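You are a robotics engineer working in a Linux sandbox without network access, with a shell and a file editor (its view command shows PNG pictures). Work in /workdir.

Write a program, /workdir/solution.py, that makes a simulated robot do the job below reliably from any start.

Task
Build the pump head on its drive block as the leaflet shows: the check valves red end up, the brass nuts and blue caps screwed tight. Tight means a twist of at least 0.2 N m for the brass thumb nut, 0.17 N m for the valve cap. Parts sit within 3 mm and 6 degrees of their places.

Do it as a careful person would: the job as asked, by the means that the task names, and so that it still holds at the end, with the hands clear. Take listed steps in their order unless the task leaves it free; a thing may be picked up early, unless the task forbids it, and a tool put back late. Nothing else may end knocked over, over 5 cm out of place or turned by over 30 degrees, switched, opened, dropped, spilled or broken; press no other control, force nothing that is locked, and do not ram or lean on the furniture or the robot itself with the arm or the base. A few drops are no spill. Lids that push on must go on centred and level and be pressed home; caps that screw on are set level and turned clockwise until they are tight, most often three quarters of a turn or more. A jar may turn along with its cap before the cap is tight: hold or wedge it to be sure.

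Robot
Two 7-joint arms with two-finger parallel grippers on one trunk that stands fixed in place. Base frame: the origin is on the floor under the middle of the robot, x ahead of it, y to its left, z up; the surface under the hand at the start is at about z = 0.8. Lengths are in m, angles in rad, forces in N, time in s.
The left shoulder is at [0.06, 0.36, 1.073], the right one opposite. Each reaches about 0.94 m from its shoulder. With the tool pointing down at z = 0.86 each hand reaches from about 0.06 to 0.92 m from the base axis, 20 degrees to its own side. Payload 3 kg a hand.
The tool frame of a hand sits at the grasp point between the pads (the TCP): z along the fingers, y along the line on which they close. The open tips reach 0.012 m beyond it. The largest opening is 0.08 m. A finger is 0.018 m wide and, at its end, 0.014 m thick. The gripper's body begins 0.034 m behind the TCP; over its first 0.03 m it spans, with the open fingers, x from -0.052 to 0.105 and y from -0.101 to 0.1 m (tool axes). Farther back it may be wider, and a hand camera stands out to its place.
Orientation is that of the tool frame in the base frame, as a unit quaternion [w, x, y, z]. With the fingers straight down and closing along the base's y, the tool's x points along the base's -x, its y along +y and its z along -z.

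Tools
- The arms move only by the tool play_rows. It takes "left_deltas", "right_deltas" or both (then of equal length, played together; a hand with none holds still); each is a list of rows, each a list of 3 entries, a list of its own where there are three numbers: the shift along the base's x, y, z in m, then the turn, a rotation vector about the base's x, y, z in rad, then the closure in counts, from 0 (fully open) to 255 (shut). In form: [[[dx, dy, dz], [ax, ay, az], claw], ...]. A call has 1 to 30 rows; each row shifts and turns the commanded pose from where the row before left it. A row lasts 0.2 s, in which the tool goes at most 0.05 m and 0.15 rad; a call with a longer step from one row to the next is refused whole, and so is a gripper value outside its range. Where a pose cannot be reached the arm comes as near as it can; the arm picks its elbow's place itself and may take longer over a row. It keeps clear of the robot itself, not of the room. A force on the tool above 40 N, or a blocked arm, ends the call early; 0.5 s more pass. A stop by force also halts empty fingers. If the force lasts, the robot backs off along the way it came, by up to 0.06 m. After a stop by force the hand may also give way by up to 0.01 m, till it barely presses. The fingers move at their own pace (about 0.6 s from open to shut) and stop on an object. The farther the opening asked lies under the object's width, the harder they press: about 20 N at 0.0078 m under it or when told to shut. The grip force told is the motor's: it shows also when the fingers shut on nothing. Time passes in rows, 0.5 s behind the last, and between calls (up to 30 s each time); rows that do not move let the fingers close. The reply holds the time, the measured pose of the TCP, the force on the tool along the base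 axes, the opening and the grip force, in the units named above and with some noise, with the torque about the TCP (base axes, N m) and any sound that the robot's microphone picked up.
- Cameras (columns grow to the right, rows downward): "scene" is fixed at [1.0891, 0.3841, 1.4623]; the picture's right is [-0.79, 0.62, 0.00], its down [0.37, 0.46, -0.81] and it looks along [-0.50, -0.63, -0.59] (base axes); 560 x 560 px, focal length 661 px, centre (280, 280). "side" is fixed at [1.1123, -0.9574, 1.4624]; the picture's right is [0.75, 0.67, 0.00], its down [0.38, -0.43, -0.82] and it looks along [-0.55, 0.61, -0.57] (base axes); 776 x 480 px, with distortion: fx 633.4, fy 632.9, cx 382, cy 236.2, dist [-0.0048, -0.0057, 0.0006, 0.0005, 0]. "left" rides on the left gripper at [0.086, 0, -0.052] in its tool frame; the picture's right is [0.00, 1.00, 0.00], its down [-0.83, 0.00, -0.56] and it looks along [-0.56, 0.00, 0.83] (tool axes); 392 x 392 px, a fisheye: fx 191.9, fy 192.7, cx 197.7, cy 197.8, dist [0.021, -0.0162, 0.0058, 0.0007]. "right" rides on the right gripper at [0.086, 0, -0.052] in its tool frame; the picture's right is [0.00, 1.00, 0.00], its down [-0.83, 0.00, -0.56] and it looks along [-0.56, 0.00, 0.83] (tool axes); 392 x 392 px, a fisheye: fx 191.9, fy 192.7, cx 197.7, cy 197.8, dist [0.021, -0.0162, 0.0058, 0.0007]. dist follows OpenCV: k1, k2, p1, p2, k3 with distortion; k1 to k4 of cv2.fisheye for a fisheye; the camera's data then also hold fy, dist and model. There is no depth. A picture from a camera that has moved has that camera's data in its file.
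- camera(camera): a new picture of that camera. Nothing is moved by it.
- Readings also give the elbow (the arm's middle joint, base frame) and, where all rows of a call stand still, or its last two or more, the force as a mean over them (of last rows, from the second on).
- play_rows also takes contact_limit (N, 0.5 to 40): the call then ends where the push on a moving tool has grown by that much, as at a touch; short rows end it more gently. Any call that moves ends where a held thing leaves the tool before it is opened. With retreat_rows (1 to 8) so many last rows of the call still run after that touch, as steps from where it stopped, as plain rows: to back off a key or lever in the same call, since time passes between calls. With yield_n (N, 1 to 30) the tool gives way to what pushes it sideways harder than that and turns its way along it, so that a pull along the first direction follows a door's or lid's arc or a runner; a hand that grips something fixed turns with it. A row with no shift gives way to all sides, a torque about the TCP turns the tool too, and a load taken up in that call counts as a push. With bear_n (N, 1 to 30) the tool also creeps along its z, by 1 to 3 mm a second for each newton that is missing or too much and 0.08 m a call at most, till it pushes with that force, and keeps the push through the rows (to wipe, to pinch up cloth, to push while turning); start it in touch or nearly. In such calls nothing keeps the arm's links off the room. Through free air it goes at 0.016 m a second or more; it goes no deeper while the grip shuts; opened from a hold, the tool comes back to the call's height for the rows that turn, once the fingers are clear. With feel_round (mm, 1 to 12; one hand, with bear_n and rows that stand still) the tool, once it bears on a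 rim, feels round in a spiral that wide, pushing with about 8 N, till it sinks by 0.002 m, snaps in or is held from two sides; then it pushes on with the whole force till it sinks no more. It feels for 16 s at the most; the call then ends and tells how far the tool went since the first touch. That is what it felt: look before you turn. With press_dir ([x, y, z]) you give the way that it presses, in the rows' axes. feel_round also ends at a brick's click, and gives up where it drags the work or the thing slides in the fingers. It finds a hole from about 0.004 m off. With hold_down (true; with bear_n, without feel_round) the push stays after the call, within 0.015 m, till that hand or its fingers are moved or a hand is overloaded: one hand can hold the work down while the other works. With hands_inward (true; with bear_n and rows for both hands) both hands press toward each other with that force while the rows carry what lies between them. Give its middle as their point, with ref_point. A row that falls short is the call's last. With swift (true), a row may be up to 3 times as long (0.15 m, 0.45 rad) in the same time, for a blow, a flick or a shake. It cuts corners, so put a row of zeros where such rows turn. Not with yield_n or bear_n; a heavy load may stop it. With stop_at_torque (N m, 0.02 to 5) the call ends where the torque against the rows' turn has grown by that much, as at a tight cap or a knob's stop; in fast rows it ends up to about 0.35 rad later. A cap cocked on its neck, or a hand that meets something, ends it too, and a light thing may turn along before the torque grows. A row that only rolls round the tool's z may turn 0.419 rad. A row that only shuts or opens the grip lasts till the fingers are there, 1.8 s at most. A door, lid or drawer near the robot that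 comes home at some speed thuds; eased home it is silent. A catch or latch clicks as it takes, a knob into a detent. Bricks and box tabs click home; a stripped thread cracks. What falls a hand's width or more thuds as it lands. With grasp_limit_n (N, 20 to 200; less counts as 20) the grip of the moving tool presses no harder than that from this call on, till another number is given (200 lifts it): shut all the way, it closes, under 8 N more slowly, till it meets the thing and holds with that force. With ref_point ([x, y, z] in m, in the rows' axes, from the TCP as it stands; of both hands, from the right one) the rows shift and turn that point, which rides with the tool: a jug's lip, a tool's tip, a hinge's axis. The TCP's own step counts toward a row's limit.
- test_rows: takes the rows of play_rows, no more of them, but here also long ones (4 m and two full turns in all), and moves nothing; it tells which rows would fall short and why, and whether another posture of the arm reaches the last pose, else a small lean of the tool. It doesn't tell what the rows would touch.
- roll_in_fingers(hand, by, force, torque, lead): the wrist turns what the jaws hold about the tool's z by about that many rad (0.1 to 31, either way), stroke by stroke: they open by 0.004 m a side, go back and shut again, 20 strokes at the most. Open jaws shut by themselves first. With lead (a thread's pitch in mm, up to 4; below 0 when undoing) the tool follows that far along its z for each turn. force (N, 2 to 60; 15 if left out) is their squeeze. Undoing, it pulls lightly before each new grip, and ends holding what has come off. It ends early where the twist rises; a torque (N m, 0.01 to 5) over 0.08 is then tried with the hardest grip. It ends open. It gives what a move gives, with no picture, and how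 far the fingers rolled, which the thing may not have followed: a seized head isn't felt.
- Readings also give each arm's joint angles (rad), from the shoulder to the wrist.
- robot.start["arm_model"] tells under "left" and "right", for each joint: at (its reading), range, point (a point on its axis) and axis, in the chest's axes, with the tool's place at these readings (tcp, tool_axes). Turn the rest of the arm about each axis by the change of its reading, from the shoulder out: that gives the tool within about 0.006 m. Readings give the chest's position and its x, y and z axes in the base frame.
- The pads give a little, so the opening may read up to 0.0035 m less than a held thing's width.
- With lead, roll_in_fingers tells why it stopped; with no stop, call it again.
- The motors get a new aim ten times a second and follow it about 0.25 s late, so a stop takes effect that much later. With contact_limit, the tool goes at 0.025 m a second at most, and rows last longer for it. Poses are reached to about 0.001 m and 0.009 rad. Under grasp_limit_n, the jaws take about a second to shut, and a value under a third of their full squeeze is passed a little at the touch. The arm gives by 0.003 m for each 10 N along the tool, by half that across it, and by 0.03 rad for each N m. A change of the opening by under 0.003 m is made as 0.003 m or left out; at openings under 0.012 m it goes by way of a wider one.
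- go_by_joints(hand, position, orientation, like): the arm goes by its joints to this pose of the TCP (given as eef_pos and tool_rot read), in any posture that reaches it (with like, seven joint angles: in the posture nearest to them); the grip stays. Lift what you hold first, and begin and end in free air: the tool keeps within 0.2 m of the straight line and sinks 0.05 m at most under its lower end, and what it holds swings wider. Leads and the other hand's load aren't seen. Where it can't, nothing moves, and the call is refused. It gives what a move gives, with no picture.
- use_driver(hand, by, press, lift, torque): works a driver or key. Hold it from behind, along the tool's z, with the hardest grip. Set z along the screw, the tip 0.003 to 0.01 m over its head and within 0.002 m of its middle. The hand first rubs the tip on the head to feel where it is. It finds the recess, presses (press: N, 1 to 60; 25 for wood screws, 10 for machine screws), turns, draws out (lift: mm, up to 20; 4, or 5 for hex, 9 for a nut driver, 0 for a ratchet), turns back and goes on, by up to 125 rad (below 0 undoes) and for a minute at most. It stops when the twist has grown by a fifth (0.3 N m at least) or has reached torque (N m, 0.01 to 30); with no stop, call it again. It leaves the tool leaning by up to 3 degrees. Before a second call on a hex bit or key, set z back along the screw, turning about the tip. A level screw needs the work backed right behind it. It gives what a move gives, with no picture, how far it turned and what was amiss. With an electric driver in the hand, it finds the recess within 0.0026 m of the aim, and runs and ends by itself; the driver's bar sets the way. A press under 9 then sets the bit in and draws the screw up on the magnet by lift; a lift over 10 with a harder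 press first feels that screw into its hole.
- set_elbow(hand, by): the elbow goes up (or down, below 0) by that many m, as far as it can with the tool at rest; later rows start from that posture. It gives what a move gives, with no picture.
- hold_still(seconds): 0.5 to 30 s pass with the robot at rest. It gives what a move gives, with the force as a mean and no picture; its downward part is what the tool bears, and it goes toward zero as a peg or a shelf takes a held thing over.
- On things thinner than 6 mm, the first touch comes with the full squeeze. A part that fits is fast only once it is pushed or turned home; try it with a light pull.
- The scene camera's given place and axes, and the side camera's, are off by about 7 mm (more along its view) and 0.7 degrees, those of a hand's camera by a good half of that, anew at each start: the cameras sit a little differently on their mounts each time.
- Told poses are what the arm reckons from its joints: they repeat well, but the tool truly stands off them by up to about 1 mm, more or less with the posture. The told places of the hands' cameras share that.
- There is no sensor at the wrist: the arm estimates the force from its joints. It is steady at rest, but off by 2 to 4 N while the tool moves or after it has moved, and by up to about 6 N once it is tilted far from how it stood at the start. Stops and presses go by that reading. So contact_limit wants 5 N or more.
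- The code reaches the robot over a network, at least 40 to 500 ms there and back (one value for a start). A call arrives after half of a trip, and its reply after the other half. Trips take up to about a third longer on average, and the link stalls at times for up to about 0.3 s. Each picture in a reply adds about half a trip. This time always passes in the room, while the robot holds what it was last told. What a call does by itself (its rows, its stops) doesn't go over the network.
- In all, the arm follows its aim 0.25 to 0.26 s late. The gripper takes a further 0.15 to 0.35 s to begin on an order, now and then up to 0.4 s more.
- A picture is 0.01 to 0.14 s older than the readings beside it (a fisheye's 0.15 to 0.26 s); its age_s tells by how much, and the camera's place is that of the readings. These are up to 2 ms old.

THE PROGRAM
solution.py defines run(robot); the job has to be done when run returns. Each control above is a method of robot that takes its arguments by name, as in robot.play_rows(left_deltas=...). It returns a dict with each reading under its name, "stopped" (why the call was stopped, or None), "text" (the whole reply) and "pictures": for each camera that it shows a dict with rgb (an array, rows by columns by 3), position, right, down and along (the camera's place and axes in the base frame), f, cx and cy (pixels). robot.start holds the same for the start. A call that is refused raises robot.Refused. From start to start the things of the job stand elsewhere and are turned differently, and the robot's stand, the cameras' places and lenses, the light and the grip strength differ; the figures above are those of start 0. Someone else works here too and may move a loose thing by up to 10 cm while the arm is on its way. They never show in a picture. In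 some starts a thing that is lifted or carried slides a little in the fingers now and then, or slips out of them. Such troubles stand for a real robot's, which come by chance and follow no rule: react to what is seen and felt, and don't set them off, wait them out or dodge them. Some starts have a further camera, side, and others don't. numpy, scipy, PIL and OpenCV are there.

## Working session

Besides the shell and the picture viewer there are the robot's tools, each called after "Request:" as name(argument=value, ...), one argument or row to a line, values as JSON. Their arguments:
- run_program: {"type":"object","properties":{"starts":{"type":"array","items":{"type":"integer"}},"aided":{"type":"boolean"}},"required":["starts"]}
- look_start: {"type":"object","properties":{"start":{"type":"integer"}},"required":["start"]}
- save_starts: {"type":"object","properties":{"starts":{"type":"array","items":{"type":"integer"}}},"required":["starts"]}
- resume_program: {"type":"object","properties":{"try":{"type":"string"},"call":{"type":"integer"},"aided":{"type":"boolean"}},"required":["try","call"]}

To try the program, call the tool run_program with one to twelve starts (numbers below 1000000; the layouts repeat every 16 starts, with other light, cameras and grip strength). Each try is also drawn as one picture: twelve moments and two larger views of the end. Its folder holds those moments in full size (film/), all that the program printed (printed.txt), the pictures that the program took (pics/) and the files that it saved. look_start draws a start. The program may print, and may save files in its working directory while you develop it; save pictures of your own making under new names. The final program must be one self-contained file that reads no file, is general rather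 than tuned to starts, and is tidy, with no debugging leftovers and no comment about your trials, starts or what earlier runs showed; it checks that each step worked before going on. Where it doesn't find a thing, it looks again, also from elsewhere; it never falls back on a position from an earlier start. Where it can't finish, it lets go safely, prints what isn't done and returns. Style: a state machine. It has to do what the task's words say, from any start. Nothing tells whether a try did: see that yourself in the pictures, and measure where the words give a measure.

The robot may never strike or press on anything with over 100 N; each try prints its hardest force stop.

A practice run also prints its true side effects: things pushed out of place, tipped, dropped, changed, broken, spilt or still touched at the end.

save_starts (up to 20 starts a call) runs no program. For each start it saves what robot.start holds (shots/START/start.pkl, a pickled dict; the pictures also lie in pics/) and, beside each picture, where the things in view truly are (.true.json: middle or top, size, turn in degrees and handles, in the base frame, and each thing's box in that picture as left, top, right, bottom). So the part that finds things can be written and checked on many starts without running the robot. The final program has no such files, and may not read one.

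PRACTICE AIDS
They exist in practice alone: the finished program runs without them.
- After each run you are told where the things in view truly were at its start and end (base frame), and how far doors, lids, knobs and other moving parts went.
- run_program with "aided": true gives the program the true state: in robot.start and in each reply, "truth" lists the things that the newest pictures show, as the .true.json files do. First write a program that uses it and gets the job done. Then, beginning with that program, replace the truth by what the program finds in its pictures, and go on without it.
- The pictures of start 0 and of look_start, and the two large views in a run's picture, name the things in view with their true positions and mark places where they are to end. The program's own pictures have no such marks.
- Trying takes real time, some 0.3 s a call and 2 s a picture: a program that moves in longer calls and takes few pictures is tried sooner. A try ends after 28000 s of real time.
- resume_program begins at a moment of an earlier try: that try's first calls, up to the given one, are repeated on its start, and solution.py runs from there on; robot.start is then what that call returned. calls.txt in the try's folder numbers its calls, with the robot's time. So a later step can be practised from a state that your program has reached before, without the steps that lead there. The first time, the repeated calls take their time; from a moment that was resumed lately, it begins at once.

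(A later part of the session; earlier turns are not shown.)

```bash
cd /workdir && mkdir -p old/v47 && cp src/* old/v47/ && python dev/final.py && sed -n 1,420p solution.py
```

```text
2602 lines; long: []
unused: []
"""Builds the pump head on its drive block, in the order of the leaflet.

The hand cameras find the parts by their colours and outlines, and are calibrated on the
drive block.  A state machine then takes each part through the same stages: locate it, bring
it within easy reach if need be, pick it, fit it, and check the result.
Lengths are in metres, angles in radians, poses are 4 x 4 matrices in the base frame.
"""
import contextlib
import copy
import functools
import itertools
import math
from collections import namedtuple

import cv2
import numpy as np
from scipy.spatial import KDTree
from scipy.spatial.transform import Rotation

BENCH = 0.8
UP = np.array([0.0, 0.0, 1.0])
BOTH = (-1, 1)


class Trouble(Exception):
    """A step did not go as planned."""


# ---------------------------------------------------------------------------- geometry

def frame(shift=(0, 0, 0), turn=(0, 0, 0)):
    pose = np.eye(4)
    pose[:3, :3] = Rotation.from_rotvec(turn).as_matrix()
    pose[:3, 3] = shift
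    return pose


def upright(x, y, z, yaw=0.0):
    return frame((x, y, z), (0, 0, yaw))


def inverse(pose):
    return np.linalg.inv(pose)


def apply(pose, points):
    return np.asarray(points) @ pose[:3, :3].T + pose[:3, 3]


def nudged(pose, shift=(0, 0, 0), turn=(0, 0, 0), about=None):
    """The pose turned about a point (its own origin if none) and shifted, in base axes."""
    about = pose[:3, 3] if about is None else about
    return frame(about + np.asarray(shift), turn) @ frame(-about) @ pose


def turn_between(a, b):
    return Rotation.from_matrix(b[:3, :3] @ a[:3, :3].T).as_rotvec()


def yaw_of(pose):
    return math.atan2(pose[1, 0], pose[0, 0])


def wrap(angle):
    return (angle + math.pi) % math.tau - math.pi


def norm(vectors):
    return np.linalg.norm(vectors, axis=-1)


def unit(vectors):
    return vectors / (norm(vectors)[..., None] + 1e-12)


def grid_of(*axes):
    return np.array(list(itertools.product(*axes)))


def thinned(points, most=60):
    return points[np.unique(np.linspace(0, len(points) - 1, most).astype(int))]


def bearing(start, end):
    return math.atan2(end[1] - start[1], end[0] - start[0])


def heading(angle):
    return np.stack([np.cos(angle), np.sin(angle), np.zeros_like(angle, dtype=float)], -1)


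# ---------------------------------------------------------------------------- shapes

def ring(radius, z, pitch):
    """Points on a circle, with their tangents and outward normals."""
    count = max(12, round(math.tau * radius / pitch))
    out = heading(np.arange(count) * math.tau / count)
    return radius * out + z * UP, np.cross(UP, out), out


def segment(a, b, out, pitch):
    """Points on a line, with their tangents and outward normals."""
    count = max(2, round(norm(b - a) / pitch))
    along = (np.arange(count)[:, None] + 0.5) / count
    return a + along * (b - a), np.tile(unit(b - a), (count, 1)), np.tile(out, (count, 1))


def slab(start, step, low, high):
    """Where start + t * step enters and leaves the interval from low to high."""
    step = np.where(np.abs(step) < 1e-9, 1e-9, step)
    a, b = (low - start) / step, (high - start) / step
    return np.minimum(a, b), np.maximum(a, b)


class Solid:
    """A piece of a shape.  `edges` show well from above; `low_edges` show from the side or below."""
    dark = False

    def __init__(self, edges, low_edges, place):
        self.edges, self.low_edges, self.place = edges.split(), low_edges.split(), place

    def shown(self, from_above):
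        return self.edges if from_above else self.edges + self.low_edges


class Box(Solid):
    """A box on the z axis of its place.  Its top face may lie by a `crown` over its rounded edges."""

    def __init__(self, length, width, z0, z1, edges="", low_edges="", place=np.eye(4), pitch=0.004, crown=0.0):
        super().__init__(edges, low_edges, place)
        self.low = np.array([-length / 2, -width / 2, z0])
        self.high = np.array([length / 2, width / 2, z1])
        self.pitch, self.crown = pitch, crown

    def outline(self, _eye, from_above):
        edges = self.shown(from_above)
        for out in heading(np.arange(4) * math.pi / 2):
            along = np.cross(UP, out)
            middle, half = out * self.high, along * abs(along @ self.high)
            for name, z in (("top", self.high[2]), ("foot", self.low[2])):
                if name in edges:
                    start, end = (middle + sign * (half - 0.005 * along) + z * UP for sign in BOTH)
                    yield segment(start, end, out, self.pitch)
            if "side" in edges:
                corner = middle + half
                yield segment(corner + self.low * UP, corner + self.high * UP, unit(out + along), self.pitch)

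    def hides(self, points, eye, grown):
        enter, leave = slab(points, eye - points, self.low - grown, self.high + grown)
        return np.maximum(enter.max(1), 0) < np.minimum(leave.min(1), 1)

    def cloud(self):
        low, high = self.low, self.high + self.crown * UP
        grid = grid_of(*map(np.linspace, low, high, np.ceil((high - low) / (2 * self.pitch)).astype(int) + 1))
        return grid[(np.isclose(grid, low) | np.isclose(grid, high)).any(1)]


class Rod(Solid):
    """A cylinder along the z axis of its place."""

    def __init__(self, x, radius, z0, z1, edges="", low_edges="", turn=(0, 0, 0), z=0.0):
        super().__init__(edges, low_edges, frame((x, 0, z), turn))
        self.radius, self.z0, self.z1 = radius, z0, z1

    def outline(self, eye, from_above):
        edges = self.shown(from_above)
        if "top" in edges:
            yield ring(self.radius, self.z1, 0.002)
        if "foot" in edges:
            yield ring(self.radius, self.z0, 0.002)
        away = math.hypot(eye[0], eye[1])
        if "side" in edges and away > 2 * self.radius:
            for sign in BOTH:
                out = heading(math.atan2(eye[1], eye[0]) + sign * math.acos(self.radius / away))
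                foot = out * self.radius
                yield segment(foot + self.z0 * UP, foot + self.z1 * UP, out, 0.003)

    def hides(self, points, eye, grown):
        step = eye - points
        enter, leave = slab(points[:, 2], step[:, 2], self.z0 - grown, self.z1 + grown)
        a = (step[:, :2] ** 2).sum(1) + 1e-12
        b = (step[:, :2] * points[:, :2]).sum(1) / a
        root = b * b - ((points[:, :2] ** 2).sum(1) - (self.radius + grown) ** 2) / a
        half = np.sqrt(np.maximum(root, 0))
        enter = np.maximum(np.maximum(enter, -b - half), 0)
        return (root > 0) & (enter < np.minimum(np.minimum(leave, half - b), 1))

    def cloud(self):
        levels = np.linspace(self.z0, self.z1, math.ceil((self.z1 - self.z0) / 0.008) + 1)
        return np.vstack([ring(self.radius, z, 0.005)[0] for z in levels])


class Hole:
    """The dark mouth of a bore in a face that looks up (or down)."""
    dark = True

    def __init__(self, x, radius, z, facing=1):
        self.radius, self.facing, self.place = radius, facing, frame((x, 0, z))

    def outline(self, eye, _from_above):
        if self.facing * unit(eye)[2] > 0.35:
            yield ring(self.radius, 0.0, 0.0015)


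class Shape:
    """A kind of thing: its solids and holes, the colour of its `painted` solids, and the tilts
    (about its x axis) in which it can come to rest after a fall."""

    def __init__(self, name, solids, holes=(), colour=None, painted=None, is_round=False, tilts=()):
        self.name, self.solids, self.holes = name, list(solids), list(holes)
        self.colour, self.is_round, self.tilts = colour, is_round, (0.0, *tilts)
        self.painted = self.solids if painted is None else [self.solids[i] for i in painted]
        clouds = [apply(solid.place, solid.cloud()) for solid in self.solids]
        self.cloud = np.vstack(clouds)
        self.core = np.vstack([share * thinned(cloud, 25) + (1 - share) * cloud.mean(0)
                               for cloud in clouds for share in (0.2, 0.7)])
        self.low, self.high = self.cloud.min(0), self.cloud.max(0)
        self.middle = (self.low + self.high) / 2
        self.radius = norm(self.cloud - self.middle).max()
        self.height = self.high[2]

    def hides(self, points, eye, grown, solids=None):
        hidden = np.zeros(len(points), bool)
        for solid in self.solids if solids is None else solids:
            into = inverse(solid.place)
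            hidden |= solid.hides(apply(into, points), apply(into, eye), grown)
        return hidden

    def outline(self, eye):
        """Edge points seen from `eye`, their tangents and normals, and which rim a hole."""
        found, from_above = [], unit(eye - self.middle)[2] > 0.4
        for piece in self.solids + self.holes:
            turn = piece.place[:3, :3].T
            for points, along, out in piece.outline(apply(inverse(piece.place), eye), from_above):
                found.append((apply(piece.place, points), along @ turn, out @ turn,
                              np.full(len(points), piece.dark)))
        columns = [np.concatenate(column) for column in zip(*found)]
        shown = ~self.hides(columns[0], eye, -0.0003)
        return [column[shown] for column in columns]

    def laid(self, tilt, pitch=0.0):
        """The pose at a tilt, with its middle over the origin and its lowest point at no height."""
        pose = frame(turn=(0, pitch, 0)) @ frame(turn=(tilt, 0, 0))
        return nudged(pose, -np.append(apply(pose, self.middle)[:2], apply(pose, self.cloud)[:, 2].min()))

    def leanings(self):
        """The rarer poses in which it may come to rest: against another thing, or on its end."""
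        offsets = [(by, 0.0) for by in (-0.6, -0.3, 0.3, 0.6)]
        if not self.is_round:
            offsets += list(itertools.product((-0.3, 0.0, 0.3), (-0.3, -0.14, 0.14, 0.3)))
        poses = [self.laid(tilt + by, pitch) for tilt in self.tilts for by, pitch in offsets
                 if 0 <= tilt + by <= math.pi]
        return poses + [self.laid(LYING, LYING)] * isinstance(self.solids[0], Box)

    def proppings(self):
        """The poses in which a long part may lodge on the block, at any height and slope."""
        poses = (nudged(self.laid(tilt, pitch), lift * UP) for tilt, pitch, lift in grid_of(
            np.linspace(0, math.pi, 7), np.arange(-5, 6) * 0.19, np.arange(7) * 0.017))
        return [pose for pose in poses if 0.035 < apply(pose, self.middle)[2] < 0.125]


BORE_X, STUD_X = 0.025, 0.068
LYING, OVERTURNED = math.pi / 2, math.pi
BLOCK = Shape(
    "drive block",
    [Box(0.2, 0.11, 0, 0.012, "top", crown=0.003), Box(0.16, 0.046, 0.012, 0.05, "top")]
    + [Rod(s * STUD_X, 0.0029, 0.05, 0.105, "side") for s in BOTH],
    [Hole(s * BORE_X, 0.0077, 0.05) for s in BOTH], "green", [0])
PISTON = Shape(
    "piston",
    [Rod(0, 0.0068, 0, 0.036, "top side", "foot"), Rod(0, 0.0025, 0.036, 0.066, "top side")],
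    colour="cream", painted=[1], is_round=True, tilts=(LYING,))
PLATE = Shape(
    "wash plate", [Box(0.156, 0.032, 0, 0.018, "top", "foot side")],
    [Hole(s * x, *mouth) for s in BOTH for x, *mouth in (
        (STUD_X, 0.0034, 0.018), (BORE_X, 0.003, 0.018), (STUD_X, 0.0034, 0, -1), (BORE_X, 0.0075, 0, -1))],
    "tan", tilts=(LYING, OVERTURNED))
SEAL = Shape(
    "piston seal", [Rod(0, 0.0069, 0, 0.0088, "top foot side")],
    [Hole(0, 0.0028, 0.0088), Hole(0, 0.0028, 0, -1)], "orange", is_round=True, tilts=(LYING,))
HEAD = Shape(
    "pump head",
    [Box(0.156, 0.032, 0, 0.028, "top", "foot side")]
    + [Rod(s * BORE_X, 0.0079, 0.028, 0.042, "top side") for s in BOTH],
    [Hole(s * x, *mouth) for s in BOTH for x, *mouth in (
        (STUD_X, 0.0034, 0.028), (BORE_X, 0.0053, 0.0417), (BORE_X, 0.008, 0, -1))],
    tilts=(LYING, OVERTURNED))
NUT = Shape(
    "brass thumb nut",
    [Rod(0, 0.0128, 0.005, 0.017, "top side", "foot"), Rod(0, 0.008, 0, 0.005, "", "foot side")],
    [Hole(0, 0.0033, 0.017), Hole(0, 0.0033, 0, -1)], "brass",
    is_round=True, tilts=(0.8, LYING, OVERTURNED))
VALVE = Shape(
    "check valve",
    [Rod(0, 0.0049, 0.016, 0.024, "top foot side"), Rod(0, 0.0049, 0, 0.016, "side", "foot")],
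    colour="red", painted=[0], is_round=True, tilts=(LYING, OVERTURNED))
CAP = Shape(
    "valve cap", [Rod(0, 0.0113, 0, 0.026, "top foot side")],
    [Hole(0, 0.0031, 0.0255), Hole(0, 0.009, 0, -1)], "blue", is_round=True, tilts=(LYING, OVERTURNED))
LINK = Shape(
    "link capillary",
    [Rod(s * BORE_X, 0.0065, 0.0088, 0.0243, "top foot side") for s in BOTH]
    + [Rod(s * BORE_X, 0.0027, 0, 0.0088, "", "foot side") for s in BOTH]
    + [Rod(s * BORE_X, 0.0015, 0.0243, 0.04, "", "side") for s in BOTH]
    + [Rod(0, 0.0015, -0.019, 0.019, "side", turn=(0, math.pi / 2, 0), z=0.0452)],
    colour="tan", painted=[0, 1], tilts=(LYING,))
PISTON_HOLDER = Shape(
    "piston holder", [Box(0.189, 0.04, 0, 0.02, "top")],
    [Hole(x, 0.0033, 0.02) for x in (0.025, 0.075)], "white")
VALVE_HOLDER = Shape(
    "valve holder", [Box(0.075, 0.036, 0, 0.015, "top")],
    [Hole(s * 0.02, 0.0056, 0.015) for s in BOTH], "white")
LEAFLET = Shape(
    "leaflet",
    [Box(0.42, 0.298, -0.002, 0, "top", "", frame((0, -0.0215, 0.1345), (math.pi / 3, 0, 0)), 0.008),
     Box(0.42, 0.19, 0, 0.003, "top", pitch=0.01),
     Box(0.26, 0.08, 0, 0.15, place=frame((0, 0.04, 0)), pitch=0.01)],
    colour="white", painted=[0])


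class Thing:
    """One thing on the bench, in a hand or on the block."""

    def __init__(self, shape, pose):
        self.shape, self.pose = shape, pose
        self.doubtful = self.held = self.fitted = self.fast = False

    @property
    def middle(self):
        return apply(self.pose, self.shape.middle)

    @property
    def floor(self):
        return self.cloud()[:, 2].min()

    @property
    def tilt(self):
        return math.acos(np.clip(self.pose[2, 2], -1, 1))

    @property
    def is_on_end(self):
        return not self.shape.is_round and abs(self.pose[2, 0]) > 0.995

    @property
    def leans(self):
        """Whether it would not stay as it is on a bare top."""
        pitch = 0.0 if self.shape.is_round or self.is_on_end else abs(self.pose[2, 0])
        return max(pitch, min(abs(self.tilt - tilt) for tilt in self.shape.tilts)) > 0.1

    def cloud(self):
        return apply(self.pose, self.shape.cloud)

    def resting(self, tilt):
        """The same thing where it is, turned the shortest way to a tilt and set on the bench."""
        hinge = np.cross(UP, self.pose[:3, 2])
        yaw = math.atan2(hinge[1], hinge[0]) if tilt == LYING else yaw_of(self.pose)
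        pitch = -math.copysign(LYING, self.pose[2, 0]) * self.is_on_end
        return Thing(self.shape, upright(*self.middle[:2], BENCH, yaw) @ self.shape.laid(tilt, pitch))

    def contains(self, points, grown=0.0):
        local = apply(inverse(self.pose), points)
        return self.shape.hides(local, local + 0.0001, grown).any()

    def hides(self, points, eye, grown=0.0005):
        sight = unit(points - eye)
        if norm(np.cross(sight, self.middle - eye)).min(initial=1.0) > self.shape.radius:
            return np.zeros(len(points), bool)
        into = inverse(self.pose)
        return self.shape.hides(apply(into, points), apply(into, eye), grown)


# ---------------------------------------------------------------------------- pictures

CAMERA_AT = np.array([0.0865, 0.0, -0.052])
CAMERA_SLANT = 0.597


def finger_boxes(opening):
    """The fingers in the tool frame, as (low corner, high corner)."""
    boxes = []
    for sign in BOTH:
        for wide, inner, outer, z0, z1 in ((0.0092, 0, 0.014, -0.012, 0.012),
                                           (0.0115, 0.003, 0.021, -0.018, -0.008),
                                           (0.0115, 0.003, 0.028, -0.034, -0.018)):
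            y0, y1 = sorted(sign * (opening / 2 + y) for y in (inner, outer))
            boxes.append((np.array([-wide, y0, z0]), np.array([wide, y1, z1])))
    return boxes


PALM = (np.array([-0.032, -0.102, -0.1]), np.array([0.032, 0.102, -0.034]))
PALM_SPOTS = np.array([(0.028, y, z) for y in np.linspace(-0.012, 0.012, 9) for z in (-0.052, -0.058)])
# The hue of each paint and its latitude, in degrees, and the chroma from which it counts.
PAINTS = {"red": (2, 8, 22), "orange": (18, 7, 30), "brass": (43, 7, 35), "tan": (37, 9, 14),
          "cream": (40, 20, 6), "green": (107, 25, 6), "blue": (-136, 20, 22)}


def sample(image, pixels, order=cv2.INTER_LINEAR):
    """The image's values at any array of pixel places."""
    flat = pixels.reshape(-1, 2).astype(np.float32)
    padded = np.zeros((max(1, math.ceil(len(flat) / 512)) * 512, 2), np.float32)
    padded[:len(flat)] = flat
    values = cv2.remap(image, padded.reshape(-1, 512, 2), None, order,
                       borderMode=cv2.BORDER_REPLICATE)
    values = values.reshape(len(padded), -1)[:len(flat)]
    return values.reshape(pixels.shape[:-1] + image.shape[2:])


class Mount:
    """How a hand camera truly sits, against its told place: shift and turn in its own axes."""

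    def __init__(self):
        self.error = np.zeros(6)
        self.pose = np.eye(4)
        self.told, self.count = np.eye(4), 0

    def remember(self, told):
        """Averages the camera's told place in the tool frame, for the readings are noisy."""
        self.count += 1
        self.told = nudged(self.told, (told - self.told)[:3, 3] / self.count,
                           turn_between(self.told, told) / self.count)
```

```bash
cd /workdir && python dev/final.py && md5sum solution.py && sed -n 420,900p solution.py
```

```text
2602 lines; long: []
unused: []
df68e61d978140202c41e01d5fae1829  solution.py
                           turn_between(self.told, told) / self.count)

    def correct(self, step):
        self.set_error(self.error + step)

    def set_error(self, error):
        self.error = error
        self.pose = frame(self.error[:3], self.error[3:])


class Picture:
    """Pixels, with their colours balanced on the white palm of the hand, and maps made of them."""

    def __init__(self, rgb, palm):
        self.pixels = np.ascontiguousarray(np.asarray(rgb)[..., :3], np.uint8)
        white = np.median(sample(self.pixels, palm), 0) + 1
        self.brightness = white.mean()
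        self.gains = (self.brightness / white).astype(np.float32)

    def slopes(self):
        smooth = cv2.GaussianBlur(self.pixels * self.gains, (0, 0), 0.6)
        return [cv2.Scharr(smooth, -1, *way, scale=1 / 32) for way in ((1, 0), (0, 1))]

    @functools.lru_cache(maxsize=40)
    def map(self, kind):
        """The likeness to a paint, how far the light has "bleached" all paint, or the slopes' products for "edges"."""
        red, green, blue = cv2.split(self.pixels * self.gains)
        if kind == "edges":
            gx, gy = self.slopes()
            values = cv2.merge([(a * b).sum(-1) for a, b in ((gx, gx), (gx, gy), (gy, gy))])
        elif kind == "bleached":
            values = np.clip((np.minimum(np.minimum(red, green), blue) - 205) / 25, 0, 1)
        elif kind == "white":
            light = cv2.morphologyEx(green, cv2.MORPH_CLOSE, np.ones((5, 5)))
            values = np.clip((light / self.brightness - 0.45) / 0.25, 0, 1)
        else:
            hue, latitude, least = PAINTS[kind]
            chroma = red - (green + blue) / 2 + 0.866j * (green - blue)
            off = np.angle(chroma * np.exp(-1j * math.radians(hue)), deg=True) / latitude
            if kind == "brass":
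                off = np.where(red > 225, np.minimum(off, off / 3), off)  # strong light turns it yellow
            power = np.abs(chroma) ** 2
            values = np.exp(-0.5 * off ** 2) * power / (power + least ** 2)
            if kind == "cream":
                values = np.minimum(0.8 * values + 0.5 * self.map("white"), 1)  # strong light bleaches it
            elif kind in ("tan", "brass"):
                values = np.maximum(values, 0.5 * self.map("bleached"))
        return cv2.GaussianBlur(values.astype(np.float32), (0, 0), 0.7)

    def edge_choices(self, pixels, normals, dark, reach):
        """Edges across each normal, within `reach` pixels: their offsets and their merits."""
        steps = np.arange(-math.ceil(2 * reach) - 1, math.ceil(2 * reach) + 2) / 2
        places = pixels[:, None] + steps[:, None] * normals[:, None]
        gx, gy = (sample(slope, places, cv2.INTER_CUBIC) for slope in self.slopes())
        nx, ny = normals[:, 0, None, None], normals[:, 1, None, None]
        across = gx * nx + gy * ny
        strength = norm(across)
        before, here, after = strength[:, :-2], strength[:, 1:-1], strength[:, 2:]
        peak = (here > before) & (here >= after)
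        peak &= ~dark[:, None] | (across.sum(-1)[:, 1:-1] > 0)
        offsets = steps[1:-1] + peak * 0.25 * (after - before) / np.maximum(
            2 * here - before - after, 1e-6)
        clean = np.maximum(here - 1.2 * norm(gx * ny - gy * nx)[:, 1:-1] - 2.0, 0)
        return offsets, peak * clean / (clean + 8.0)


class View:
    """A picture of a hand camera, with the hand's state and its load when it was taken."""

    def __init__(self, shot, mount, tool, opening, load=None):
        left, _, right = np.linalg.svd(np.array([shot[k] for k in ("right", "down", "along")]).T)
        self.told = frame(shot["position"])
        self.told[:3, :3] = left @ right
        mount.remember(inverse(tool) @ self.told)
        self.mount, self.tool, self.opening = mount, self.told @ inverse(mount.told), opening
        self.load = copy.copy(load)
        self.focal = np.array([shot["f"], shot["fy"]])
        self.centre = np.array([shot["cx"], shot["cy"]])
        self.lens = np.append(np.asarray(shot["dist"])[3::-1], 1.0)
        self.picture = Picture(shot["rgb"], self.project(apply(self.tool, PALM_SPOTS)))

    @property
    def pose(self):
        return self.told @ self.mount.pose

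    @property
    def eye(self):
        return self.pose[:3, 3]

    def in_hand(self):
        """The same view with the tool frame for its world, to look at the load."""
        view = copy.copy(self)
        view.told, view.tool, view.load = inverse(self.tool) @ self.told, np.eye(4), None
        return view

    def project(self, points):
        local = apply(inverse(self.pose), points)
        aside = np.hypot(local[..., 0], local[..., 1]) + 1e-12
        angle = np.arctan2(aside, local[..., 2])
        scale = angle * np.polyval(self.lens, angle * angle) / aside
        return local[..., :2] * scale[..., None] * self.focal + self.centre

    def shows(self, points, margin=3.0):
        """Which points lie in the picture and are not behind the hand or its load."""
        pixels = self.project(points)
        last = np.array(self.picture.pixels.shape[1::-1]) - 1 - margin
        shown = ((pixels > margin) & (pixels < last)).all(1)
        shown &= norm((pixels - self.centre) / self.focal) < 1.04 - margin / self.focal[0]
        into = inverse(self.tool)
        local, eye = apply(into, points[shown]), apply(into, self.eye)
        free = np.ones(len(local), bool)
        for low, high in finger_boxes(self.opening + 0.002) + [PALM]:
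            enter, leave = slab(local, eye - local, low - 0.001, high + 0.001)
            free &= np.maximum(enter.max(1), 0) >= np.minimum(leave.min(1), 1)
        if self.load:
            free &= ~self.load.hides(points[shown], self.eye)
        shown[shown] = free
        return shown


# ---------------------------------------------------------------------------- fitting outlines

ON_BENCH = np.array([0.01, 0.01, 0.0004, 0.002, 0.002, 0.2])
TUMBLED = np.array([0.01, 0.01, 0.003, 0.15, 0.15, 0.2])
MOUNT_SPREAD = np.array([0.004] * 3 + [0.007] * 3)
ARM_SPREAD = np.array([0.0002] * 3 + [0.0007] * 3)
PIXEL_NOISE = 0.6


def in_sight(points, view, blockers, owner):
    """Which points of a thing show in a view, with no other thing before them."""
    shown = view.shows(points)
    for other in blockers:
        if other is not owner:
            shown &= ~other.hides(points, view.eye)
    return shown


class Match:
    """A thing's outline in one view, with the picture's edges near it."""

    def __init__(self, thing, view, blockers, reach):
        eye = view.eye
        points, along, out, dark = thing.shape.outline(apply(inverse(thing.pose), eye))
        points = apply(thing.pose, points)
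        shown = in_sight(points, view, blockers, thing)
        points, self.dark, turn = points[shown], dark[shown], thing.pose[:3, :3].T
        self.pixels = view.project(points)
        slope = (view.project(points[:, None] + 1e-5 * np.eye(3)) - self.pixels[:, None]) / 1e-5
        tangent = np.einsum("ni,nij->nj", along[shown] @ turn, slope)
        normals = unit(tangent[:, ::-1] * [1, -1])
        gain = np.einsum("nij,nj->ni", slope, normals)
        sign = np.where((gain * (out[shown] @ turn)).sum(1) < 0, -1.0, 1.0)[:, None]
        normals, gain = normals * sign, gain * sign
        self.offsets, self.merits = view.picture.edge_choices(self.pixels, normals, self.dark, reach)
        self.by_thing = np.hstack([gain, np.cross(points - thing.middle, gain)])
        axes = view.pose[:3, :3]
        self.by_camera = -np.hstack([gain @ axes, np.cross(points - eye, gain) @ axes])

    def pull(self, moved, blur):
        """Where the edges draw each point, once it has moved so far, and how firmly."""
        near = self.merits * np.exp(-0.5 * ((self.offsets - moved[:, None]) / blur) ** 2)
        total = near.sum(1) + 1e-9
        return (near * self.offsets).sum(1) / total, total / (total + 0.15)


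def fit(things, views, spread=ON_BENCH, reach=5.0, blockers=(), calibrate=False, axes=None):
    """Moves the things till their outlines lie on the edges in the views.

    `spread` tells how far each may plausibly shift and turn, along `axes` (the base's if none).
    With `calibrate` the cameras' mounts are corrected along with them.
    """
    axes = np.kron(np.eye(2), np.eye(3) if axes is None else axes)
    mounts = list(dict.fromkeys(view.mount for view in views)) if calibrate else []
    owners = list(things) + mounts + (list(views) if len(views) > 1 else [])
    slot = {owner: np.arange(6) + 6 * i for i, owner in enumerate(owners)}
    stiffness = np.diag(np.tile(ARM_SPREAD ** -2.0, len(owners)))
    so_far = np.zeros(6 * len(owners))
    for thing in things:
        stiffness[np.ix_(slot[thing], slot[thing])] = axes @ np.diag(spread ** -2.0) @ axes.T
    for mount in mounts:
        stiffness[slot[mount], slot[mount]] = MOUNT_SPREAD ** -2.0
        so_far[slot[mount]] = mount.error
    for span in (reach, max(2.5, reach / 2), 2.0):
        terms = []
        for thing, view in itertools.product(things, views):
            match = Match(thing, view, blockers, span)
            cameras = [owner for owner in (view.mount, view) if owner in slot]
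            terms.append((match, np.concatenate([slot[o] for o in [thing] + cameras]),
                          np.hstack([match.by_thing] + [match.by_camera] * len(cameras))))
        step = np.zeros(len(so_far))
        for blur in np.geomspace(0.6 * span, 0.7, 7):
            normal, force = stiffness.copy(), -stiffness @ so_far
            for match, columns, rows in terms:
                target, weight = match.pull(rows @ step[columns], blur)
                weighted = rows.T * weight / PIXEL_NOISE ** 2
                normal[np.ix_(columns, columns)] += weighted @ rows
                force[columns] += weighted @ target
            step = np.linalg.solve(normal, force)
        for thing in things:
            move = step[slot[thing]]
            thing.pose = nudged(thing.pose, move[:3], move[3:], thing.middle)
        for mount in mounts:
            mount.correct(step[slot[mount]])
        for owner in list(things) + mounts:
            so_far[slot[owner]] += step[slot[owner]]


def support(thing, views, blockers=(), if_hidden=0.0):
    """The share of the thing's outline that lies on edges in the views.

    An edge that is missing counts for less where the picture is bleached.
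    """
    found, doubt = np.zeros((2, 0))
    for view in views:
        match = Match(thing, view, blockers, 2.0)
        found = np.append(found, match.pull(np.zeros(len(match.pixels)), 0.7)[1])
        doubt = np.append(doubt, sample(view.picture.map("bleached"), match.pixels))
    return float(found.sum() / np.sum(1 - 0.7 * doubt * (1 - found))) if len(found) >= 8 else if_hidden


# ---------------------------------------------------------------------------- finding things

CELL = 0.002
LEVEL = 0.006
WORK_AREA = (np.array([0.24, -0.8]), np.array([1.12, 0.8]))
Mark = namedtuple("Mark", "kind points weights")
Find = namedtuple("Find", "merit thing")


class Chart:
    """Maps of an area from above, at any height over a floor, fused from several views."""
    MESH = 8

    def __init__(self, views, area, blockers=(), floor=BENCH):
        low, high = area
        self.views, self.low, self.blockers, self.floor = views, low, blockers, floor
        self.size = np.ceil((high - low) / CELL / self.MESH).astype(int)
        knots = np.moveaxis(np.indices(self.size), 0, -1) * self.MESH + (self.MESH - 1) / 2
        self.knots = low + knots * CELL
        self.layers = {}

    def sightings(self, height):
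        """For each view: the window that it covers, the pixel of each cell there, and its weight."""
        points = np.dstack([self.knots, np.full(self.size, self.floor + height)]).reshape(-1, 3)
        for view in self.views:
            away = norm(points - view.eye)
            weight = (view.eye[2] - self.floor - height) / away ** 3 * view.shows(points) * (away < 0.62)
            for blocker in self.blockers:
                weight[blocker.hides(points, view.eye, 0.006)] = 0
            weight = np.maximum(weight, 0).reshape(self.size).astype(np.float32)
            x, y, wide, high = cv2.boundingRect((weight > 0).astype(np.uint8))
            if wide:
                window = np.s_[y:y + high, x:x + wide]
                pixels = view.project(points.reshape(*self.size, 3)[window]).astype(np.float32)
                yield (view, np.s_[y * self.MESH:(y + high) * self.MESH, x * self.MESH:(x + wide) * self.MESH],
                       *(cv2.resize(a, None, fx=self.MESH, fy=self.MESH) for a in (pixels, weight[window])))

    def layer(self, kind, level, stride):
        """The likeness to a paint, or the edges as complex numbers at twice their normal's angle."""
        if (kind, level, stride) not in self.layers:
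            total = np.zeros(self.size * self.MESH, np.complex64 if kind == "edges" else np.float32)
            weights = np.full(total.shape, 0.5, np.float32)
            for view, window, pixels, weight in self.sightings(level * LEVEL):
                values = cv2.remap(view.picture.map(kind), pixels, None, cv2.INTER_LINEAR)
                if kind == "edges":
                    uu, uv, vv = cv2.split(values)
                    by_x, by_y = np.gradient(pixels, axis=(0, 1))
                    u, v = np.moveaxis(by_x + 1j * by_y, -1, 0)
                    field = uu * u * u + 2 * uv * u * v + vv * v * v
                    values = field / (np.abs(field) + 1e-6) * (uu + vv) / (uu + vv + 60)
                total[window] += weight * values
                weights[window] += weight
            rows, columns = self.size * self.MESH // stride
            cells = (total / weights)[:rows * stride, :columns * stride]
            self.layers[kind, level, stride] = cells.reshape(rows, stride, columns, stride).mean((1, 3))
        return self.layers[kind, level, stride]

    def peaks(self, marks, turns, stride, count):
        """The places and turns in which marks agree best with the maps, as (score, x, y, turn)."""
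        border = math.ceil(max(norm(mark.points[:, :2]).max() for mark in marks) / CELL / stride)
        rows, columns = self.size * self.MESH // stride
        padded = {}

        def shifted(kind, point):
            key = kind, round(point[2] / LEVEL)
            if key not in padded:
                padded[key] = np.pad(self.layer(*key, stride), border)
            i, j = np.rint(point[:2] / CELL / stride).astype(int) + border
            return padded[key][i:i + rows, j:j + columns]

        best, best_turn = np.zeros((2, rows, columns), np.float32)
        for turn in turns:
            score = np.zeros((rows, columns), np.float32)
            for kind, points, weights in marks:
                weights = np.conj(weights * np.exp(2j * turn)) if kind == "edges" else weights
                for point, weight in zip(apply(upright(0, 0, 0, turn), points), weights.tolist()):
                    score += (weight * shifted(kind, point)).real
            best_turn[score > best] = turn
            best = np.maximum(best, score)
        tops = np.argwhere((best == cv2.dilate(best, np.ones((9, 9)))) & (best > 0.15))
        tops = sorted(tops, key=lambda top: -best[tuple(top)])[:count]
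        return [(best[tuple(top)], *(self.low + (top * stride + (stride - 1) / 2) * CELL),
                 best_turn[tuple(top)]) for top in tops]


def edge_mark(shape, rest):
    """The outlines of a shape in a resting pose, as they show from above."""
    points, along, _, _ = shape.outline(apply(inverse(rest), apply(rest, shape.middle) + UP))
    along = along @ rest[:3, :3].T
    kept = thinned(np.flatnonzero(np.abs(along[:, 2]) < 0.7), 90)
    return Mark("edges", apply(rest, points[kept]), -(unit(along[kept, :2]) @ [1, 1j]) ** 2 / len(kept))


def top_of(solids, pose):
    return max(apply(pose @ solid.place, solid.cloud())[:, 2].max() for solid in solids)


def shows_paint(shape, pose):
    """Whether a shape has a colour to go by.  A standing piston shows too little of its own."""
    return shape.colour is not None and (shape is not PISTON or pose[2, 2] < 0.8)


def paint_mark(shape, pose):
    """Points within the paint of a shape, as it shows from above, and points close around it."""
    if shape is LEAFLET:
        sheet = grid_of(np.linspace(-0.23, 0.23, 11), (-0.13, -0.1, -0.06, 0, 0.08), [0])
        ahead = np.linspace((-0.19, -0.115, 0), (0.19, -0.115, 0), 9)
        local = np.vstack([apply(shape.painted[0].place, sheet), ahead])
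        points, within = apply(pose, local), (np.abs(local[:, 0]) < 0.2) & (local[:, 2] > 0)
    else:
        top, middle = top_of(shape.painted, pose), apply(pose, shape.middle)
        slope = pose[2, 0] * pose[:2, 0] / max(1 - pose[2, 0] ** 2, 0.1) * (not shape.is_round)
        steps = np.arange(-shape.radius - 0.008, shape.radius + 0.008, 0.0015)
        points = grid_of(middle[0] + steps, middle[1] + steps, [middle[2] - shape.radius])
        local, eye = apply(inverse(pose), points), apply(inverse(pose), middle + 100 * UP)
        within, close, about = (shape.hides(local, eye, grown, shape.painted)
                                for grown in (-0.001, 0.003, 0.006))
        covers = [solid for solid in shape.solids if top_of([solid], pose) > top + 0.02]
        within &= ~shape.hides(local, eye, 0.0, covers)
        kept = np.append(thinned(np.flatnonzero(within), 40),
                         thinned(np.flatnonzero(about & ~close), 30))
        points, within = points[kept], within[kept]
        points[:, 2] = top - 0.004 + points[:, :2] @ slope - (points[within, :2] @ slope).max()
    return Mark(shape.colour, points, np.where(within, 1 / within.sum(), -0.7 / (~within).sum()))


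def best_views(thing, views, blockers):
    """The views that show a thing from nearest by."""
    points = thinned(thing.cloud(), 20)
    worth = {view: in_sight(points, view, blockers, thing).mean() / norm(thing.middle - view.eye)
             for view in views}
    best = sorted(views, key=worth.get, reverse=True)[:8 if thing.shape is LEAFLET else 4]
    return [view for view in best if worth[view] > 0]


def exposure(thing, views, blockers):
    """From 0 to 1, how much of a thing shows in the four views that show the most of it."""
    points = thinned(thing.cloud(), 40)
    return sum(sorted(in_sight(points, view, blockers, thing).mean() for view in views)[-4:]) / 4


def paint_share(thing, views, blockers):
    """How well a thing's place in the views has its colour, against its surroundings."""
    kind, points, signs = paint_mark(thing.shape, thing.pose)
    total, weights = np.zeros(len(points)), np.full(len(points), 0.3)
    for view in views:
        weight = in_sight(points, view, blockers, thing) / norm(points - view.eye) ** 2
        total += weight * sample(view.picture.map(kind), view.project(points))
        weights += weight
    within = signs > 0
    seen = (weights[within] > 1).mean()
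    return max(0.0, total / weights @ np.where(within, signs / max(seen, 0.25), signs))


def rating(thing, views, blockers):
    """From 0 to 1, how well the views show a thing at its pose, by its outline and its colour."""
    edges = support(thing, views, blockers)
    if not shows_paint(thing.shape, thing.pose):
        return edges
    return (edges ** 2 * paint_share(thing, views, blockers)) ** (1 / 3)


def levelled(thing, pose):
    """The pose, slid and turned on its support to where the thing has been measured."""
    middle = apply(pose, thing.shape.middle)
    return nudged(pose, (thing.middle - middle) * [1, 1, 0], turn_between(pose, thing.pose) * UP, middle)


def try_guess(shape, pose, views, blockers, spread=ON_BENCH, reach=4.0):
    """Refines a guess at a thing's pose on the views, and rates it."""
    thing = Thing(shape, pose)
    views = best_views(thing, views, blockers)
    if views:
        fit([thing], views, spread, reach, blockers)
    if not views or abs((thing.middle - apply(pose, shape.middle))[2]) > 0.0003 + 5 * spread[2]:
        return Find(0.0, thing)
    return Find(rating(thing, views, blockers), thing)


def refined(guess, chart, reach):
    """The find that comes of a guess: flat on the chart's floor, or else in any pose near it."""
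    if not guess.leans and abs(math.sin(2 * guess.tilt)) < 0.01:
        merit, thing = try_guess(guess.shape, guess.pose, chart.views, chart.blockers, ON_BENCH, reach)
        return Find(merit, Thing(guess.shape, levelled(thing, guess.pose)))
    merit, thing = try_guess(guess.shape, guess.pose, chart.views, chart.blockers, TUMBLED, reach + 2)
    sunk = max(0.0, BENCH - thing.floor)
    return Find(0.9 * merit * (sunk < 0.005), Thing(guess.shape, nudged(thing.pose, sunk * UP)))


def guesses(shape, chart, count, rest, admit):
    """The likeliest places of a shape in a resting pose on the chart's floor, by the chart alone."""
    standing = abs(rest[2, 2]) > 0.999
    marks = [edge_mark(shape, rest)] + ([paint_mark(shape, rest)] if shows_paint(shape, rest) else [])
    extent = norm(marks[0].points[:, :2]).max()
    stride = 1 + int(extent / 0.06)
    circle = math.pi if standing and shape is not LEAFLET else math.tau
    steps = 1 if standing and shape.is_round else math.ceil(circle * extent / (1.5 * stride * CELL))
    sectors = 1 if standing else 8 if extent < 0.025 else 2
    for turns in np.array_split(np.arange(steps) * circle / steps, sectors):
        peaks = (Find(score / len(marks), Thing(shape, upright(x, y, chart.floor, turn) @ rest))
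                 for score, x, y, turn in chart.peaks(marks, turns, stride, 8 * count))
        yield from itertools.islice((peak for peak in peaks if admit(peak.thing)), count)


def spot(shape, chart, count, rests=(np.eye(4),), reach=4.0, admit=lambda thing: True, most=None):
    """The best guesses at a shape in any of some resting poses, each refined and rated."""
    finds = []
    for score, guess in ranked(find for rest in rests for find in guesses(shape, chart, count, rest, admit))[:most]:
        merit, thing = refined(guess, chart, reach)
        if admit(thing):
            finds.append(Find((merit ** 3 * score) ** 0.25, thing))
    return finds


def ranked(finds):
    return sorted(finds, key=lambda find: -find.merit)


# ---------------------------------------------------------------------------- what is known

STOCK = {PISTON_HOLDER: 1, VALVE_HOLDER: 1, PLATE: 1, HEAD: 1, CAP: 2, NUT: 2, LINK: 1, SEAL: 2,
         VALVE: 2, PISTON: 2}
POCKETS = {PISTON: (PISTON_HOLDER, (-0.075, -0.03, 0.03, 0.075)),
           VALVE: (VALVE_HOLDER, (-0.02, 0.02))}
POCKET_FLOOR = 0.006
LONG = (PLATE, HEAD)
FLAT_ON_BENCH = np.array([0.01, 0.01, 0.00001, 0.0001, 0.0001, 0.2])
MEASURED = np.array([0.0005, 0.0005, 0.00001, 0.0001, 0.0001, 0.001])
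CLOSE_UP = np.array([0.003, 0.003, 0.0005, 0.002, 0.002, 0.05])
FAINT, SEEN, SURE = 0.32, 0.42, 0.6  # ratings: worth a try when all else fails, seen, beyond doubt
NOTHING = np.zeros((0, 3))


def overlap(a, b):
    """Whether two things claim the same room: the core of the smaller lies within the larger."""
    small, large = sorted((a, b), key=lambda thing: thing.shape.radius)
    if norm(small.middle - large.middle) > small.shape.radius + large.shape.radius:
        return False
    return large.contains(apply(small.pose, small.shape.core), -0.0015)


def around(point, distance):
    return point[:2] - distance, point[:2] + distance


def within(area, point, margin=0.0):
    return (area[0] - margin < point[:2]).all() and (point[:2] < area[1] + margin).all()


def find_leaflet(views, area):
    finds = ranked(Find(support(thing, best_views(thing, views, [])), thing)
                   for _, thing in spot(LEAFLET, Chart(views, area), 5, reach=10))
    if not finds or finds[0].merit < 0.55:
        raise Trouble("the leaflet is not to be seen")
    return finds[0].thing


class Scene:
    """The things that have been found, with their poses."""
```

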